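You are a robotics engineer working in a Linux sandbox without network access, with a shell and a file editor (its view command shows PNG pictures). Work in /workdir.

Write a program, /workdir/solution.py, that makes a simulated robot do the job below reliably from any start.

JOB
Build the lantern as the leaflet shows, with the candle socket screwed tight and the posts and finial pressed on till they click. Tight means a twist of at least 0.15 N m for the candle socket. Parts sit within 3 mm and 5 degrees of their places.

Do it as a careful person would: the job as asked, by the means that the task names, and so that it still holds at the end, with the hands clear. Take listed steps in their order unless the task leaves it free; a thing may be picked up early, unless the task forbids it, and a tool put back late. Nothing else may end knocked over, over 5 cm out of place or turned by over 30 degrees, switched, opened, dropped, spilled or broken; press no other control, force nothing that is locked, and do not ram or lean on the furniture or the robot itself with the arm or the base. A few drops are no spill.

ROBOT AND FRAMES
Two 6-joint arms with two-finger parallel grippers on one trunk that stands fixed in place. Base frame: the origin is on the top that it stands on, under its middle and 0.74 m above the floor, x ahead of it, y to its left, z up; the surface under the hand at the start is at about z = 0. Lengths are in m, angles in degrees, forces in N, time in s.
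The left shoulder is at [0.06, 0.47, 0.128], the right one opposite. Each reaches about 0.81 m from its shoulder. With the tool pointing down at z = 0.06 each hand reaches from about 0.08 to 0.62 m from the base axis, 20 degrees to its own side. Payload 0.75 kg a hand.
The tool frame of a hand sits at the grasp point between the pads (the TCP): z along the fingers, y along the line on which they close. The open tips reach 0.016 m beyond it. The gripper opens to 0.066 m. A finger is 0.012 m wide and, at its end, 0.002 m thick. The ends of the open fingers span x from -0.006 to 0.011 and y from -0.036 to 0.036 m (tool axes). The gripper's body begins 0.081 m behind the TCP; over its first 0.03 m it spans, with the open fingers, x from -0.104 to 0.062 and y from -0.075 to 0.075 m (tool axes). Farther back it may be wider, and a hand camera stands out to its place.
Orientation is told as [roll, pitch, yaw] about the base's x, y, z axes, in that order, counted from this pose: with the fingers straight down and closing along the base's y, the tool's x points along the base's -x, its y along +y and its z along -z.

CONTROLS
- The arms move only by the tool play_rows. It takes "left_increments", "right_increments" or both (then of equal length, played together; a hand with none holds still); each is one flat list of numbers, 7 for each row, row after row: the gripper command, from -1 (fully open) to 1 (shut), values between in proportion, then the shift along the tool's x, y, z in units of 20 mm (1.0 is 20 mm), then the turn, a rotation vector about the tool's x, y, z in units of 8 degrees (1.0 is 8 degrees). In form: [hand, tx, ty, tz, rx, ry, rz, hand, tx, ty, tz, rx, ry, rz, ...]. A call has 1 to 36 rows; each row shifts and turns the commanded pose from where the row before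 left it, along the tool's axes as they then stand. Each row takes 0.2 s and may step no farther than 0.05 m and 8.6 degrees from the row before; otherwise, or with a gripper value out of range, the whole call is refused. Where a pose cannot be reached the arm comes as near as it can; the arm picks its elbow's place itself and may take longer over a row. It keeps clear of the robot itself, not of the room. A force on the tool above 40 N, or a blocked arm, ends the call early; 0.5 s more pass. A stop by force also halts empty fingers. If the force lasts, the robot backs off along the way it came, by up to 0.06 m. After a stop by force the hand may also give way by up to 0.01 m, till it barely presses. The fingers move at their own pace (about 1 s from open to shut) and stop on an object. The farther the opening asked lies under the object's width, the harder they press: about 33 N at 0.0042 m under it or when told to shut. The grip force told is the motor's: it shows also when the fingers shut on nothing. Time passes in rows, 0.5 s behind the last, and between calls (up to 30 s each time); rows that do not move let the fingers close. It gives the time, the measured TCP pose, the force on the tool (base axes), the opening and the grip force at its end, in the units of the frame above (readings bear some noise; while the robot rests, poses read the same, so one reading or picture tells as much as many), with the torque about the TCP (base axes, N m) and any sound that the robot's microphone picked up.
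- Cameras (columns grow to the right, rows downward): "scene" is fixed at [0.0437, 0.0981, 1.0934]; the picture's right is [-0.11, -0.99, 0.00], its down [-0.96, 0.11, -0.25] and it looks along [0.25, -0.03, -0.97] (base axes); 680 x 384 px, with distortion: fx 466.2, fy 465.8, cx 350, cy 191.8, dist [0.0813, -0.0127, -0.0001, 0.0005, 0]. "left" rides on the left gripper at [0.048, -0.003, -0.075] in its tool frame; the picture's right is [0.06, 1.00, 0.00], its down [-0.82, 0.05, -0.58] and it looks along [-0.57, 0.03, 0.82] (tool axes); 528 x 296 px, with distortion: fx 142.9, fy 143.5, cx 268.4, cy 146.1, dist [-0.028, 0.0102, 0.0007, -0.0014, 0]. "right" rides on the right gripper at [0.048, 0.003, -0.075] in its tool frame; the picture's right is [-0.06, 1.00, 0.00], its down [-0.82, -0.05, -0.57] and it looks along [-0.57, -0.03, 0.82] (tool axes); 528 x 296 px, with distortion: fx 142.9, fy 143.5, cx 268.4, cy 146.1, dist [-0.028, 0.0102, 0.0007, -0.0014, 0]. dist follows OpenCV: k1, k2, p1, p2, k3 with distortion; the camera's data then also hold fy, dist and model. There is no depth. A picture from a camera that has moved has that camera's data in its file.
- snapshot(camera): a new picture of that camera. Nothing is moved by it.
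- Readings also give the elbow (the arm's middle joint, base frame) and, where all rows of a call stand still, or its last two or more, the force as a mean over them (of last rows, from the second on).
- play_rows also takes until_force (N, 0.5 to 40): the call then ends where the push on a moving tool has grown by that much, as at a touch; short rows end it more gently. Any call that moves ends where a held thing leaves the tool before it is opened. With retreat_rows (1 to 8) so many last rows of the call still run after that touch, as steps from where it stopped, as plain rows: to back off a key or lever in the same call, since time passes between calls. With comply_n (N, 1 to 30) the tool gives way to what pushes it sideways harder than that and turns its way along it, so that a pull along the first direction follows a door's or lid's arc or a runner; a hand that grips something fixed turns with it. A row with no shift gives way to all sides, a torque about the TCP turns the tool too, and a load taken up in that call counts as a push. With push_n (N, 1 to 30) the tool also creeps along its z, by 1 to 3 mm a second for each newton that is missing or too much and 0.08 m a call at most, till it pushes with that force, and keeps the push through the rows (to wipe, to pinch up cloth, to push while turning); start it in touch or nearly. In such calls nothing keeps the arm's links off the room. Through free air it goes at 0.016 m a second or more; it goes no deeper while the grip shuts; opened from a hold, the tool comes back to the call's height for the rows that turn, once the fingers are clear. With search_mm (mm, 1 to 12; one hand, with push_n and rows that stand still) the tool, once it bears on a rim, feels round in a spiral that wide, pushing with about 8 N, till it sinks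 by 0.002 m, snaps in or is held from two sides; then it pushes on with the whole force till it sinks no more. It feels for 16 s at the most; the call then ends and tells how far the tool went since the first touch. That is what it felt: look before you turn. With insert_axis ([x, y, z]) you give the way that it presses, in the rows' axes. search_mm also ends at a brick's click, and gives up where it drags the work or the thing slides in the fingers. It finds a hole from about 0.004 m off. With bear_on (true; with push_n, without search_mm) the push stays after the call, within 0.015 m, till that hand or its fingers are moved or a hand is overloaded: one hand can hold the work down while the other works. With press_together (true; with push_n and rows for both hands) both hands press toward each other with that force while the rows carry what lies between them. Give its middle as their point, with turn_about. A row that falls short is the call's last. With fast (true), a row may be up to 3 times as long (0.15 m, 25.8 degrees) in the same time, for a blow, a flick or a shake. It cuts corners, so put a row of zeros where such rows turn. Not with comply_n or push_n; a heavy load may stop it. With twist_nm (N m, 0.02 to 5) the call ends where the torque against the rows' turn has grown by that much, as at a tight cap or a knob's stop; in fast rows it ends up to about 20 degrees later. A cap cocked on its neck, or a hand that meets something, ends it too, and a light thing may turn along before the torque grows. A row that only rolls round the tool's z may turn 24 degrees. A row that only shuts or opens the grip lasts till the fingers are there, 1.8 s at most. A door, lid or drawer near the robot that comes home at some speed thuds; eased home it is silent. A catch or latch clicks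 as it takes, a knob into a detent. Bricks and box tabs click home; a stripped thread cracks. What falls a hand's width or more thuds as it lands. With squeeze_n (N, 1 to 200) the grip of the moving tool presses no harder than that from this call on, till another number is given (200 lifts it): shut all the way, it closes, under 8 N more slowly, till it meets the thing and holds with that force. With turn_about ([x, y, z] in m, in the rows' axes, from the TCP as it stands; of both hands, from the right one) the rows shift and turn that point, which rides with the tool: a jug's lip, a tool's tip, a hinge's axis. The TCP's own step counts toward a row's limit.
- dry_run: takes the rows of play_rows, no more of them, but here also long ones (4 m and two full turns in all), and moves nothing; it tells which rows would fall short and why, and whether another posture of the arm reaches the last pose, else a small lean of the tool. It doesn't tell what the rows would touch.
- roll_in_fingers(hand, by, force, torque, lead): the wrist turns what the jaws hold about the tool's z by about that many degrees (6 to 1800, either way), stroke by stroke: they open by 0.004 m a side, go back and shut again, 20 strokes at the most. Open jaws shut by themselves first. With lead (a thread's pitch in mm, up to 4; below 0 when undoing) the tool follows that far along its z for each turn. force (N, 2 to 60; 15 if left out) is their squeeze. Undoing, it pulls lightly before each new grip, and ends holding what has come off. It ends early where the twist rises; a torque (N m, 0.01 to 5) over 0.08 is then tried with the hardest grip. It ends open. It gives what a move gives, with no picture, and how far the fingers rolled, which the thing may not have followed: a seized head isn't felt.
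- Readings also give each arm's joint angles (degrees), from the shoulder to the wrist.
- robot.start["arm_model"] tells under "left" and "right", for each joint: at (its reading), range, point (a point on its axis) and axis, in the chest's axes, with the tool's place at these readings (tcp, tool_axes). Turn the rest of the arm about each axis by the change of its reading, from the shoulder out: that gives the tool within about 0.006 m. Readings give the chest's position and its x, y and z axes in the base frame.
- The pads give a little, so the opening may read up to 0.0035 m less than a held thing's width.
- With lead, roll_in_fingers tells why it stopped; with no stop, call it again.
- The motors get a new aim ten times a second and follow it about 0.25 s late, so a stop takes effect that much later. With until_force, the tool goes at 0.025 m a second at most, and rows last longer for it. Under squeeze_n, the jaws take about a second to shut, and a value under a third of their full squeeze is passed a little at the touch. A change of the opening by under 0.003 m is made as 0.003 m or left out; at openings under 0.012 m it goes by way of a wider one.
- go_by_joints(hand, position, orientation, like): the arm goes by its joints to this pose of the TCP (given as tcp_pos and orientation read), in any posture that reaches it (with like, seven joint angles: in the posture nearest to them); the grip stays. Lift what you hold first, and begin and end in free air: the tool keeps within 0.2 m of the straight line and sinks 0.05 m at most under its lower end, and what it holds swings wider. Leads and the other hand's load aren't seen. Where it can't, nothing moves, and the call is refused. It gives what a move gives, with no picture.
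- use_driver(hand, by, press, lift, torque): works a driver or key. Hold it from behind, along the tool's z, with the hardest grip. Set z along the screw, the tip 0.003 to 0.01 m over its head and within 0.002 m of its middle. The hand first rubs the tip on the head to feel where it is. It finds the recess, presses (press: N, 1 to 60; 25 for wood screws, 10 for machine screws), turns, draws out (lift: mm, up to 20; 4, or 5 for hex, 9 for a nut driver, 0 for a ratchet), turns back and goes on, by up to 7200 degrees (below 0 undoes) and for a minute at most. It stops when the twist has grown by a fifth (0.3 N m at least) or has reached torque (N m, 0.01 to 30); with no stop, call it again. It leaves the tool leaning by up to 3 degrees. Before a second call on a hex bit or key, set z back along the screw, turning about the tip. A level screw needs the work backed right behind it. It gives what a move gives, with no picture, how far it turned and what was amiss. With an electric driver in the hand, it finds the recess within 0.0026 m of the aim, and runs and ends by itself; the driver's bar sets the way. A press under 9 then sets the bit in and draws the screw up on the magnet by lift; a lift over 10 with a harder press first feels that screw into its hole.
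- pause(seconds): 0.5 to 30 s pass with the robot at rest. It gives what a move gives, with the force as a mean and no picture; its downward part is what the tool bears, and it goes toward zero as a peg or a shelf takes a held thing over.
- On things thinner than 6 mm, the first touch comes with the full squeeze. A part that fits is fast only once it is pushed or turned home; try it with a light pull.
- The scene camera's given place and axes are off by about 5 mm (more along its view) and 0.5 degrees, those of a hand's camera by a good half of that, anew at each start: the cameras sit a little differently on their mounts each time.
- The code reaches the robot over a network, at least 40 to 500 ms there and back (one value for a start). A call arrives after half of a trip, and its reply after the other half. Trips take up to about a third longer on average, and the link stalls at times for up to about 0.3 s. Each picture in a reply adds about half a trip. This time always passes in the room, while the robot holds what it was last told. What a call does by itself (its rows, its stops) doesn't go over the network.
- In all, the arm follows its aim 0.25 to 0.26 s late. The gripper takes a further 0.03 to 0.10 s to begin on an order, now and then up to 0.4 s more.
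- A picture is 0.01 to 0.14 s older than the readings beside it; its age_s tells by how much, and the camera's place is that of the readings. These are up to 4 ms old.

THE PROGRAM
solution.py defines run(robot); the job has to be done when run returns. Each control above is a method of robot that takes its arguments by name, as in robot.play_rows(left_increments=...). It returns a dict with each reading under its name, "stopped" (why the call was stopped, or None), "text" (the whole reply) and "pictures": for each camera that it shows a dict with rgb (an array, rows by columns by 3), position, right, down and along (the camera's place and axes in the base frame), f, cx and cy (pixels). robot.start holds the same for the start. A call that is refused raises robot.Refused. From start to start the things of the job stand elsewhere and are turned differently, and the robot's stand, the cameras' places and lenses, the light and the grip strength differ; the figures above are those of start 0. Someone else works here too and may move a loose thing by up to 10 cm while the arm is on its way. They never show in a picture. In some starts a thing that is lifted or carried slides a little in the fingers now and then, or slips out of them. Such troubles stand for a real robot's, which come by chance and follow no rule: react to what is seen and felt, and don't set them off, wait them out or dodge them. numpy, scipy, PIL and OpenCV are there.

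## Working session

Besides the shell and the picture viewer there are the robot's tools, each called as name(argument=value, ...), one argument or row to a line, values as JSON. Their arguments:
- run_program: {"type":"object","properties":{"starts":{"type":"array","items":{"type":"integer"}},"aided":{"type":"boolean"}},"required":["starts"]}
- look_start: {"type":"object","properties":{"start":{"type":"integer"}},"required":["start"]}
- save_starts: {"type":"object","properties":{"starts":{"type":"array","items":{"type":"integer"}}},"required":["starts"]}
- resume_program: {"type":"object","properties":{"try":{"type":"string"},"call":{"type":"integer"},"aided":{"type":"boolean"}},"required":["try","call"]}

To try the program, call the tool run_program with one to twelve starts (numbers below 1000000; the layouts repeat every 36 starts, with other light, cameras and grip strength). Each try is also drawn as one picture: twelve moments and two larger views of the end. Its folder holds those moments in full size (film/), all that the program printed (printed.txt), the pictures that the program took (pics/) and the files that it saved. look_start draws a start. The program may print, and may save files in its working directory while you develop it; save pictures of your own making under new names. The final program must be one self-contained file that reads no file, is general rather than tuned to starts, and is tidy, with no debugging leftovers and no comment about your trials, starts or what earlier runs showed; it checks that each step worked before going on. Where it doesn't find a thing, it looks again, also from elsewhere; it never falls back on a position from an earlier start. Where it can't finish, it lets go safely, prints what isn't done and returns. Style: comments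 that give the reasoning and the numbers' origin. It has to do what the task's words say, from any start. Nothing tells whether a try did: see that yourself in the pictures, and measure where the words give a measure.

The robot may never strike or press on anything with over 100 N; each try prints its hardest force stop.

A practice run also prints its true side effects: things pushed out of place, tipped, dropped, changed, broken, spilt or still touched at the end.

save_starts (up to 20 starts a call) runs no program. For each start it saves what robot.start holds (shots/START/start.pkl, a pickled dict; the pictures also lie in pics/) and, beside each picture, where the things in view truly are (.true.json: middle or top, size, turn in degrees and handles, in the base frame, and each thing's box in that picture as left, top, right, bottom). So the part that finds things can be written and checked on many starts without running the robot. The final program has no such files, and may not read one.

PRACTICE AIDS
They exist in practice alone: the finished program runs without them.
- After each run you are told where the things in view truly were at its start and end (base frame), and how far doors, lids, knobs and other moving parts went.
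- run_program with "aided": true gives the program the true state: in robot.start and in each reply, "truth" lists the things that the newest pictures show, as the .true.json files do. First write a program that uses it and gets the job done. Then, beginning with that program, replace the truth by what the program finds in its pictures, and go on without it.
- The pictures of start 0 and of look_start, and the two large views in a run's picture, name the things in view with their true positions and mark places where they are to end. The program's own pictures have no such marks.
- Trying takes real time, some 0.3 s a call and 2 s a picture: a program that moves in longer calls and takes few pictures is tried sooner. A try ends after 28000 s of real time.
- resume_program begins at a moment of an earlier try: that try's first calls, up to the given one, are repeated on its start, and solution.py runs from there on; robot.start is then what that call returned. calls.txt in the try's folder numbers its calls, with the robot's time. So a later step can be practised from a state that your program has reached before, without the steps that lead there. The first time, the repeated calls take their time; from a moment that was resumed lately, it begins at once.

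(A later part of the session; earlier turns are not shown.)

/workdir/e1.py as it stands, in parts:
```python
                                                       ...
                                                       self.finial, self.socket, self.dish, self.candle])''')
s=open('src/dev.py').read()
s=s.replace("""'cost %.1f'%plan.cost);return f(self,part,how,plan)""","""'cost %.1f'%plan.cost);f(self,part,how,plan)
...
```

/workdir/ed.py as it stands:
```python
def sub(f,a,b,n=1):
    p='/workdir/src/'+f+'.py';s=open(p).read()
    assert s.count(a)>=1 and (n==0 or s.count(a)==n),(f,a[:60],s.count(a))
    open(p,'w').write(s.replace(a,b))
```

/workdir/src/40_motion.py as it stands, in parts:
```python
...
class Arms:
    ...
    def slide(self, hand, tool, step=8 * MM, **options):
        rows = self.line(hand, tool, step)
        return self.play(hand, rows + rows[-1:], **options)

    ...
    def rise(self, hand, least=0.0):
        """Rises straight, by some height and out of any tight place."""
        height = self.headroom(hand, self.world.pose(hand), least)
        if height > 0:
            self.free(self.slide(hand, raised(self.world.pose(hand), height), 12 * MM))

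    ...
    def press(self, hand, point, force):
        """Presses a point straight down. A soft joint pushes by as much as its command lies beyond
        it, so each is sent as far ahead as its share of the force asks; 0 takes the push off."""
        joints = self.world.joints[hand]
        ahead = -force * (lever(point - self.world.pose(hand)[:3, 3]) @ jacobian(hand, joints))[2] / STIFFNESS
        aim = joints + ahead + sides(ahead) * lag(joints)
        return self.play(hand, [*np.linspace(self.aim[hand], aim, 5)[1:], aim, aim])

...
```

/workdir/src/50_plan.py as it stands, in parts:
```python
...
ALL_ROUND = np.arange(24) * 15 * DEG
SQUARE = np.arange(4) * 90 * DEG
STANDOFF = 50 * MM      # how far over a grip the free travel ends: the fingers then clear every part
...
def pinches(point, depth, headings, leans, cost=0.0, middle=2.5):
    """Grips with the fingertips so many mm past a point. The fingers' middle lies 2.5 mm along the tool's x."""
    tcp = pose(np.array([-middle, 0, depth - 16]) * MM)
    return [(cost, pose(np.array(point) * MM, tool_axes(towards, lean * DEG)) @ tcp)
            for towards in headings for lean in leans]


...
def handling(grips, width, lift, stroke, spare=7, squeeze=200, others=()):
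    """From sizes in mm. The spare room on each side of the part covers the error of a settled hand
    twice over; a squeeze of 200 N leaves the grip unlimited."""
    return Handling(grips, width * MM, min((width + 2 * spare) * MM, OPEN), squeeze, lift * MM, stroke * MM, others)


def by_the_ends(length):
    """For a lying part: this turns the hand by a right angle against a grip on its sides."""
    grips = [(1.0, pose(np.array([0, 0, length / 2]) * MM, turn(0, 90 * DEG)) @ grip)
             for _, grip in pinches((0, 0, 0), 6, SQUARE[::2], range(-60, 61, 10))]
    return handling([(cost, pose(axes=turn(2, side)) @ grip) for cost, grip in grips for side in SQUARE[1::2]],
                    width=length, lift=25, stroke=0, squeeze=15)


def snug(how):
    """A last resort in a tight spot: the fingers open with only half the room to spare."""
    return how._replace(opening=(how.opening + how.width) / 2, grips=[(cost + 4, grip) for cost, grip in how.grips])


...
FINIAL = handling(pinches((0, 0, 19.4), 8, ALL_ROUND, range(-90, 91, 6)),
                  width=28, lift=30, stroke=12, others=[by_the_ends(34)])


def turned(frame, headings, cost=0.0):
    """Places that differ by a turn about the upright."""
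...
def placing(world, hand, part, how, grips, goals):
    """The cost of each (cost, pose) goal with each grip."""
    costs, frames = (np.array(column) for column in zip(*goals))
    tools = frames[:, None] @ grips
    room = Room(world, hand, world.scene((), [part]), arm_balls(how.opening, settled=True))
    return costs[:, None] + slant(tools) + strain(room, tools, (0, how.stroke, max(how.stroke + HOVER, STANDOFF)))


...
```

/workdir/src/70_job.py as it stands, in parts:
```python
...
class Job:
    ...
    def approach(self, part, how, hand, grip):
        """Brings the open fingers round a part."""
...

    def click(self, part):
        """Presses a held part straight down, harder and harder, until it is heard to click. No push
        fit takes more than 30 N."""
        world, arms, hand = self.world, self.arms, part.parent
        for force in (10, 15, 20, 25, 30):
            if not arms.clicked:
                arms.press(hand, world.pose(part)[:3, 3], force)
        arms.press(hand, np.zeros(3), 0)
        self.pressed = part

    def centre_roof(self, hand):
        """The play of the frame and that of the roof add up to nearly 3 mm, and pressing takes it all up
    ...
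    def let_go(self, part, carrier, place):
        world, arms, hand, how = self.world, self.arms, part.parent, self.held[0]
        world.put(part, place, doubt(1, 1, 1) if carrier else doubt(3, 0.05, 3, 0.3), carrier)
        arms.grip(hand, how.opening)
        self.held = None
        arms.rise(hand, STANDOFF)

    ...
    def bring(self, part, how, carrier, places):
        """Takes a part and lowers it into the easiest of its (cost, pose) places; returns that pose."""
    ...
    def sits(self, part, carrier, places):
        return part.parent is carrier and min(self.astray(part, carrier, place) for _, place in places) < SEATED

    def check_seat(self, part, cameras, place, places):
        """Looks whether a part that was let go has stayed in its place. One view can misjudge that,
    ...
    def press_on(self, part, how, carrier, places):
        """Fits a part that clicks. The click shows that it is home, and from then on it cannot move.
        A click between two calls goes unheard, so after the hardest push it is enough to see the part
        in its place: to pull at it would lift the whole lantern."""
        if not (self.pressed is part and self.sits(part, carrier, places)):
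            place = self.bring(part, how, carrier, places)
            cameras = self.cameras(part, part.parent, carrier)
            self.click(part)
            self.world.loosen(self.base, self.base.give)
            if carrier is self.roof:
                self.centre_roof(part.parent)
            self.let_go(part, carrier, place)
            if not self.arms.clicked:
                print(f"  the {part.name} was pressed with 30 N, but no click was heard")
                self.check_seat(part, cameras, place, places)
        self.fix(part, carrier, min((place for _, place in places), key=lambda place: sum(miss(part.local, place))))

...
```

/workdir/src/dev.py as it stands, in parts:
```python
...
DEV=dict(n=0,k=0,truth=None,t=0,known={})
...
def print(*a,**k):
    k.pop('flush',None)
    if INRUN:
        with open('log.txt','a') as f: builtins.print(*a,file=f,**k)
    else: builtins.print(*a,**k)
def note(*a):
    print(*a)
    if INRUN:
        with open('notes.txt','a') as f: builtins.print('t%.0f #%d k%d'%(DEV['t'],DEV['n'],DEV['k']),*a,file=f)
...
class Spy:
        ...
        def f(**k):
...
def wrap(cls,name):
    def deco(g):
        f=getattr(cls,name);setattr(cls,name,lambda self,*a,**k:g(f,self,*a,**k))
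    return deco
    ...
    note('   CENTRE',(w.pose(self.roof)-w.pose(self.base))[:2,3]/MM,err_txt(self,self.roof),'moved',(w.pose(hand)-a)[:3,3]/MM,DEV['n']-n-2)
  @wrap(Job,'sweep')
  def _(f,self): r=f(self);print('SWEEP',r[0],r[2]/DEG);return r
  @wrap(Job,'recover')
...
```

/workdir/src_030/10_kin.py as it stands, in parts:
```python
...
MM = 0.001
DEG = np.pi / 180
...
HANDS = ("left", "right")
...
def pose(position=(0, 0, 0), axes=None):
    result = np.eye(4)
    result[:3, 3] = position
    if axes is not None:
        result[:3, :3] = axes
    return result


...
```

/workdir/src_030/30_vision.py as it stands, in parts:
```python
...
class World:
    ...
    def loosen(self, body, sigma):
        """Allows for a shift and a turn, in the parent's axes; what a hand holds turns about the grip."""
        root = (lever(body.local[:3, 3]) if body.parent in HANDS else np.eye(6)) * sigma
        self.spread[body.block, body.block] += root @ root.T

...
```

```bash
cd /workdir && export OMP_NUM_THREADS=1 OPENBLAS_NUM_THREADS=1 && python3 - <<'E'
from ed import sub
sub('50_plan','''def snug(how):''','''def from_above(height, width, headings):
    """For pressing on a part's top: the fingertips stand a width apart, and if they lean, on their lower corners."""
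    return handling([grip for lean in range(-30, 51, 10)
                     for grip in pinches((0, 0, height), 0, headings, [lean], middle=3.4 + 4 * np.sign(lean))],
                    width, lift=0, stroke=0, spare=0)


def snug(how):''')
sub('50_plan','''                  width=28, lift=30, stroke=12, others=[by_the_ends(34)])
''','''                  width=28, lift=30, stroke=12, others=[by_the_ends(34)])
# On two corners of a post, clear of its peg and grooves; on the finial's dome, to both sides of its crown.
POST_TOP, FINIAL_TOP = from_above(130, 18, SQUARE + 45 * DEG), from_above(31, 14, ALL_ROUND)
''')
sub('70_job','''    def click(self, part):
        """Presses a held part straight down, harder and harder, until it is heard to click. No push
        fit takes more than 30 N."""
        world, arms, hand = self.world, self.arms, part.parent
        for force in (10, 15, 20, 25, 30):
            if not arms.clicked:
                arms.press(hand, world.pose(part)[:3, 3], force)
        arms.press(hand, np.zeros(3), 0)
        self.pressed = part
''','''    def click(self, part, hand):
        """Presses a part straight down, harder and harder, until it is heard to click, or the opening
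        tells that the fingers have slid along it. No push fit takes more than 30 N."""
        world, arms, width = self.world, self.arms, self.world.width[hand]
        for force in (10, 15, 20, 25, 30):
            if not arms.clicked and abs(world.width[hand] - width) < 2 * MM:
                arms.press(hand, world.pose(part)[:3, 3], force)
        arms.press(hand, np.zeros(3), 0)
        world.loosen(self.base, self.base.give)
        self.pressed = part

    def press_from_above(self, part):
        """Presses a part that stands in its place with the fingertips on its top, where they cannot slide."""
        how = FINIAL_TOP if part is self.finial else POST_TOP
        grips, goal = np.array([grip for _, grip in how.grips]), [(0, self.world.pose(part))]
        costs = {hand: placing(self.world, hand, part, how, grips, goal)[0] for hand in HANDS}
        hand = min(HANDS, key=lambda hand: costs[hand].min())
        if np.isfinite(costs[hand].min()):
            self.approach(part, how, hand, grips[costs[hand].argmin()])
            self.click(part, hand)
            self.arms.rise(hand, STANDOFF)
        if not self.arms.clicked:
            print(f"  the {part.name} is in its place and was pressed hard, but no click was heard")
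''')
sub('70_job','''        A click between two calls goes unheard, so after the hardest push it is enough to see the part
        in its place: to pull at it would lift the whole lantern."""
        if not (self.pressed is part and self.sits(part, carrier, places)):
            place = self.bring(part, how, carrier, places)
            cameras = self.cameras(part, part.parent, carrier)
            self.click(part)
            self.world.loosen(self.base, self.base.give)
            if carrier is self.roof:
                self.centre_roof(part.parent)
            self.let_go(part, carrier, place)
            if not self.arms.clicked:
                print(f"  the {part.name} was pressed with 30 N, but no click was heard")
                self.check_seat(part, cameras, place, places)
''','''        A click between two calls goes unheard, so it is enough if the part is seen in its place and
        then bears the hardest push from above: to pull at it would lift the whole lantern."""
        if not (self.pressed is part and self.sits(part, carrier, places)):
            place = self.bring(part, how, carrier, places)
            cameras = self.cameras(part, part.parent, carrier)
            self.click(part, part.parent)
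            if carrier is self.roof:
                self.centre_roof(part.parent)
            self.let_go(part, carrier, place)
            if not self.arms.clicked:
                self.check_seat(part, cameras, place, places)
        if not self.arms.clicked:
            self.press_from_above(part)
''')
p='src/dev.py';s=open(p).read()
s=s.replace("""  @wrap(Job,'sweep')
""","""  @wrap(Job,'click')
  def _(f,self,part,hand):
    if 5000<=int(os.getcwd().split('start')[-1].split('_')[0])<5100 and part.parent in HANDS: self.pressed=part;return
    f(self,part,hand)
  @wrap(Job,'press_from_above')
  def _(f,self,part): n=DEV['n'];f(self,part);note('   ABOVE',part.name,self.arms.clicked,DEV['n']-n)
  @wrap(Job,'sweep')
""")
open(p,'w').write(s)
E
python3 seg.py 032_367 'TAKE frame' 0 90 0 | cut -c1-150
```

```text
TAKE frame right lean 45 cost 3.0
#441 r r3 F[-5 -6 -1] w46.0
#442 r r36 F[2 1 4] w46.0 err [2.7 -6.8 16.4]mm [-0.7 -0.9 -1.1]d
look150 r frame:0.90(0.2 0.1d)E[3.1 -0.2 -0.1]
#444 r r5 F[ 0 -1 2] w46.0
#445 r r8 UF F[-2 0 5] w45.6 err [-0.1 1.1 -0.7]mm [-0.1 0.1 -0.0]d
short -0.7
look151 r frame:0.72(0.1 0.1d)E[3.1 -0.1 -0.1]
#447 r r3 {'squeeze_n': 200} F[-1 1 6] w31.6
#448 r r4 F[-1 0 -8] w31.6 err [-0.4 -0.5 -2.6]mm [-0.3 0.2 0.1]d
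look152 r frame:0.68(0.2 0.3d)E[2.2 -0.4 -0.0]
SET frame on base lean 45
#451 l r36 F[5 3 5] w17.5
#452 l r2 F[4 2 5] w17.5
#453 r r34 F[ 0 1 -1] w31.6 err [-0.1 -3.2 -11.1]mm [-1.6 -0.8 0.6]d
#454 l r35 F[-4 6 -4] w65.9
look154 lr base:0.69 frame:0.76(0.5 0.1d)E[0.1 0.0 0.4]
astray 11.2 [0.3 -2.1 8.9]mm [-1.5 -0.6 0.7]d
#457 r r5 F[-1 1 3] w31.6
#458 r r5 F[1 4 2] w31.6
look156 lr base:0.77 frame:0.72(0.1 0.1d)E[0.1 -0.2 -0.1]
astray 3.9 [2.2 2.8 -1.6]mm [-0.1 0.2 -0.1]d
#461 r r5 F[ 0 -4 0] w31.6
#462 r r5 F[-1 -3 1] w31.6
#463 r r5 F[0 2 3] w31.6
#464 r r5 F[0 0 1] w31.6
#465 r r5 F[-2 -9 -3] w31.6
#466 r r6 UF F[-1 -8 -4] w31.6 STOP5 err [0.8 1.3 13.1]mm [0.3 -0.1 0.1]d
#467 r r6 F[ 3 8 10] w31.6 err [0.0 3.1 11.5]mm [1.7 0.0 0.2]d
#468 r r6 F[-2 -8 -3] w31.6
short 12.6
#469 r r3 F[ -2 -10 -7] w31.6 err [-1.4 2.0 5.9]mm [0.7 0.3 0.4]d
NOT IN frame
#470 r r5 F[0 3 1] w31.6 err [0.5 0.7 4.7]mm [0.5 0.0 0.3]d
#471 l r6 F[ 0 -2 3] w65.9
look158 lr base:0.61(1.1 0.0d)E[1.2 -3.2 0.0] frame:0.68(2.3 2.6d)E[-0.6 -0.5 0.7]
astray 29.0 [1.6 1.4 26.2]mm [-1.9 -0.6 0.9]d
#474 r r6 F[ 0 -6 -2] w31.6
#475 r r5 F[ -3 -15 -4] w31.6
#476 r r5 F[-1 -1 0] w31.6
look160 lr base:0.58 frame:0.54(0.1 0.0d)E[0.9 -0.7 -0.1]
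astray 3.5 [1.1 2.4 2.4]mm [0.4 -0.1 -0.0]d
#479 r r5 F[0 2 2] w31.6
#480 r r5 F[1 0 2] w31.6
#481 r r5 F[0 2 4] w31.6
#482 r r7 UF F[ 2 2 12] w31.6 err [0.0 1.5 11.7]mm [1.2 0.3 -0.2]d
#483 r r7 F[ 2 -3 12] w31.6 err [-0.3 1.1 16.8]mm [1.8 0.4 -0.1]d
#484 r r6 F[ 1 4 -1] w31.6
short 10.8
#485 r r4 F[ 1 1 -6] w31.6 err [-0.6 -1.1 -0.6]mm [-0.4 0.1 0.1]d
NOT IN frame
#486 r r5 F[ -2 -10 -4] w31.6 err [0.1 -1.0 -4.2]mm [-0.8 -0.0 0.1]d
#487 l r6 F[ 1 0 -3] w65.9
look162 lr base:0.78 frame:0.75(1.1 1.6d)E[-0.8 -0.1 -0.2]
SLID frame [-0.5 0.1 -1.7]mm [-4.1 0.2 -0.6]d
#490 r r5 F[-1 -2 2] w31.6 err [-0.8 -1.4 4.2]mm [0.8 -0.0 0.1]d
#491 l r8 F[ 0 -2 3] w65.9
look164 lr base:0.54 frame:0.59(1.4 0.7d)E[0.0 -1.1 -0.7]
the base is not where it was
TROUBLE the base is not where it was
FIND base {}
#495 r r33 F[ 5 -1 4] w31.6
#496 l r36 F[-1 -4 3] w65.9
#497 l r6 F[-2 -1 3] w65.9
look167 l base:0.78 holder:1.00 finial:0.96(0.7 1.5d)E[-5.4 4.0 0.4]
SET frame on base lean 50
#500 r r32 F[-1 -6 -2] w31.6 err [-1.4 -0.1 -0.1]mm [0.0 -0.2 0.1]d
#501 l r36 F[-6 2 -6] w65.9
#502 l r9 F[ 1 -1 3] w65.9
look169 lr base:0.64 frame:0.59(0.1 0.1d)E[-0.0 -2.1 0.6]
astray 17.9 [0.1 0.9 17.1]mm [-0.4 -0.0 0.4]d
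#505 r r5 F[ 0 -2 1] w31.6
look171 lr base:0.80 frame:0.58(0.1 0.1d)E[0.1 -1.0 0.3]
astray 3.2 [3.2 0.0 -0.2]mm [0.0 -0.0 0.2]d
#508 r r5 F[-1 -6 -1] w31.6
#509 r r5 F[ 0 -5 0] w31.6
```

```bash
cd /workdir; ls; wc -l src/*.py
```

```text
__pycache__
build.py
cal1.pkl
cal1.py
cal2.py
cal3.py
cal4.py
ck.py
cs.py
dev_env.py
diag.py
e1.py
e2.py
e3.py
e4.py
e5.py
ed.py
ends.py
f1.txt
f2.txt
fd.py
feas.py
fitdims.py
geo0.py
hs.py
jt.py
jtest.py
lg.py
lib0.py
lk.py
mc.py
mock.py
mont.py
nt.sh
own.py
pal.py
pb.py
pb2.py
pb3.py
pb4.py
pics
pz.py
reach.py
rect.py
rg.py
rp.py
rq.py
runs
rv.py
sc.py
sd.py
seg.py
shots
solution.py
src
src_021
src_022
src_023
src_024
src_025
src_026
src_027
src_029
src_030
src_ctx6
start0
t1.py
t10.py
t11.py
t12.py
t13.py
t14.py
t15.py
t16.py
t17.py
t18.py
t19.py
t2.py
t20.py
t21.py
t22.py
t23.py
t24.py
t25.py
t26.py
t27.py
t28.py
t29.py
t3.py
t30.py
t31.py
t32.py
t33.py
t34.py
t35.py
t36.py
t4.py
t5.py
t6.py
t7.py
t8.py
t9.py
tf.py
tf2.py
tf3.py
tf4.py
tr.py
unused.py
up.py
v
vis0.py
vv.pkl
zb.py
   201 src/10_kin.py
   309 src/20_shapes.py
   526 src/30_vision.py
   337 src/40_motion.py
   222 src/50_plan.py
   389 src/60_find.py
   544 src/70_job.py
   203 src/dev.py
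   109 src/exp.py
    19 src/hyst.py
    26 src/probe.py
    18 src/wide.py
  2903 total
```

```bash
cd /workdir; diff -r src_030 src | head -400
```

```text
diff -r src_030/50_plan.py src/50_plan.py
50a51,62
> def from_above(height, width, headings):
>     """For pressing on a part's top: the fingertips stand a width apart, and if they lean, on their lower corners."""
>     return handling([grip for lean in range(-30, 51, 10)
>                      for grip in pinches((0, 0, height), 0, headings, [lean], middle=3.4 + 4 * np.sign(lean))],
>                     width, lift=0, stroke=0, spare=0)
> 
> 
> def snug(how):
>     """A last resort in a tight spot: the fingers open with only half the room to spare."""
>     return how._replace(opening=(how.opening + how.width) / 2, grips=[(cost + 4, grip) for cost, grip in how.grips])
> 
> 
73a86,87
> # On two corners of a post, clear of its peg and grooves; on the finial's dome, to both sides of its crown.
> POST_TOP, FINIAL_TOP = from_above(130, 18, SQUARE + 45 * DEG), from_above(31, 14, ALL_ROUND)
diff -r src_030/60_find.py src/60_find.py
67a68
>         middle[0, 2] = max(middle[0, 2], 10 * MM)       # high enough to lie deep within what stands there
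311c312
<     def find(self, body):
---
>     def find(self, body, elsewhere=False):
314c315
<         world, refuted, last = self.world, [], (body.parent, body.local)
---
>         world, refuted, last = self.world, [body.local] * elsewhere, (body.parent, body.local)
320c321
<             if self.confirm(body):
---
>             if not elsewhere and self.confirm(body):
336a338,348
>     def doubtful(self, body):
>         """Whether a small thing has matched no better than a shadow or a corner of something else can."""
>         return body.parent is None and not body.large and self.confirmed.get(body, 1) < 0.45
> 
>     def find_better(self, body):
>         """Searches for a doubtful thing elsewhere; if it is nowhere else, that settles the doubt."""
>         try:
>             self.find(body, elsewhere=True)
>         except Lost:
>             self.confirmed[body] = 1
> 
361a374,377
>         # All false matches go first, as one of them may cover a thing that is still to be found.
>         for body in self.things:
>             if body.known and body not in self.confirmed and not self.confirm(body):
>                 self.lose(body, TABLE)
363c379
<             if body not in self.confirmed:
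---
>             if not body.known:
diff -r src_030/70_job.py src/70_job.py
211,214c211,214
<     def click(self, part):
<         """Presses a held part straight down, harder and harder, until it is heard to click. No push
<         fit takes more than 30 N."""
<         world, arms, hand = self.world, self.arms, part.parent
---
>     def click(self, part, hand):
>         """Presses a part straight down, harder and harder, until it is heard to click, or the opening
>         tells that the fingers have slid along it. No push fit takes more than 30 N."""
>         world, arms, width = self.world, self.arms, self.world.width[hand]
216c216
<             if not arms.clicked:
---
>             if not arms.clicked and abs(world.width[hand] - width) < 2 * MM:
218a219
>         world.loosen(self.base, self.base.give)
220a222,234
>     def press_from_above(self, part):
>         """Presses a part that stands in its place with the fingertips on its top, where they cannot slide."""
>         how = FINIAL_TOP if part is self.finial else POST_TOP
>         grips, goal = np.array([grip for _, grip in how.grips]), [(0, self.world.pose(part))]
>         costs = {hand: placing(self.world, hand, part, how, grips, goal)[0] for hand in HANDS}
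>         hand = min(HANDS, key=lambda hand: costs[hand].min())
>         if np.isfinite(costs[hand].min()):
>             self.approach(part, how, hand, grips[costs[hand].argmin()])
>             self.click(part, hand)
>             self.arms.rise(hand, STANDOFF)
>         if not self.arms.clicked:
>             print(f"  the {part.name} is in its place and was pressed hard, but no click was heard")
> 
263a278
>         ways += [snug(way) for way in ways if direct.hand is None]
287c302
<                 raise Trouble(f"no grip takes the {part.name} to its place")
---
>                 raise Missing(part, "seems to lie where no grip takes it to its place")
322,323c337,338
<         A click between two calls goes unheard, so after the hardest push it is enough to see the part
<         in its place: to pull at it would lift the whole lantern."""
---
>         A click between two calls goes unheard, so it is enough if the part is seen in its place and
>         then bears the hardest push from above: to pull at it would lift the whole lantern."""
327,328c342
<             self.click(part)
<             self.world.loosen(self.base, self.base.give)
---
>             self.click(part, part.parent)
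333d346
<                 print(f"  the {part.name} was pressed with 30 N, but no click was heard")
334a348,349
>         if not self.arms.clicked:
>             self.press_from_above(part)
485c500,503
<         if missing:
---
>         if missing in self.trusted and self.eyes.doubtful(missing):
>             self.trusted.remove(missing)
>             self.eyes.find_better(missing)
>         elif missing:
diff -r src_030/dev.py src/dev.py
85c85
<         n=short_of(t)
---
>         n=short_of(t);DEV.setdefault('all',{})[n]=t
104c104
<   def _(f,self,body): print(' FIND',body.name);return f(self,body)
---
>   def _(f,self,body,**k): print(' FIND',body.name,k);return f(self,body,**k)
160a161,166
>   @wrap(Job,'click')
>   def _(f,self,part,hand):
>     if 5000<=int(os.getcwd().split('start')[-1].split('_')[0])<5100 and part.parent in HANDS: self.pressed=part;return
>     f(self,part,hand)
>   @wrap(Job,'press_from_above')
>   def _(f,self,part): n=DEV['n'];f(self,part);note('   ABOVE',part.name,self.arms.clicked,DEV['n']-n)
182c188,199
<         if os.path.exists('/workdir/STOP'): break
---
>         if i==0:
>             DEV['truth']=list(DEV['all'].values());w=job.world;out=[]
>             for b in job.eyes.things:
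>                 t=truth_of(w,b)
>                 if t is None: out.append(b.name+':?');continue
>                 e=np.linalg.norm((centre(w,b)-t['centre'])[:2])/MM;a=0
>                 if b.name in('socket','finial'): a=abs((heading(w.pose(b)[:3,2])/DEG-t['yaw'])%360-180)
>                 if b.name=='rack': a=abs((heading(w.pose(b)[:3,0])/DEG-t['yaw']+180)%360-180)
>                 if b.name=='candle': a=np.arccos(w.pose(b)[2,2])/DEG
>                 if e>7 or a>15 or 0<job.eyes.confirmed.get(b,0)<.3: out.append('%s:%.0fmm %.0fd m%.2f'%(b.name,e,a,job.eyes.confirmed.get(b,0)))
>             note('SURVEY',*out)
>         if os.path.exists('/workdir/STOP') or 4000<=int(me)<5000: break
```

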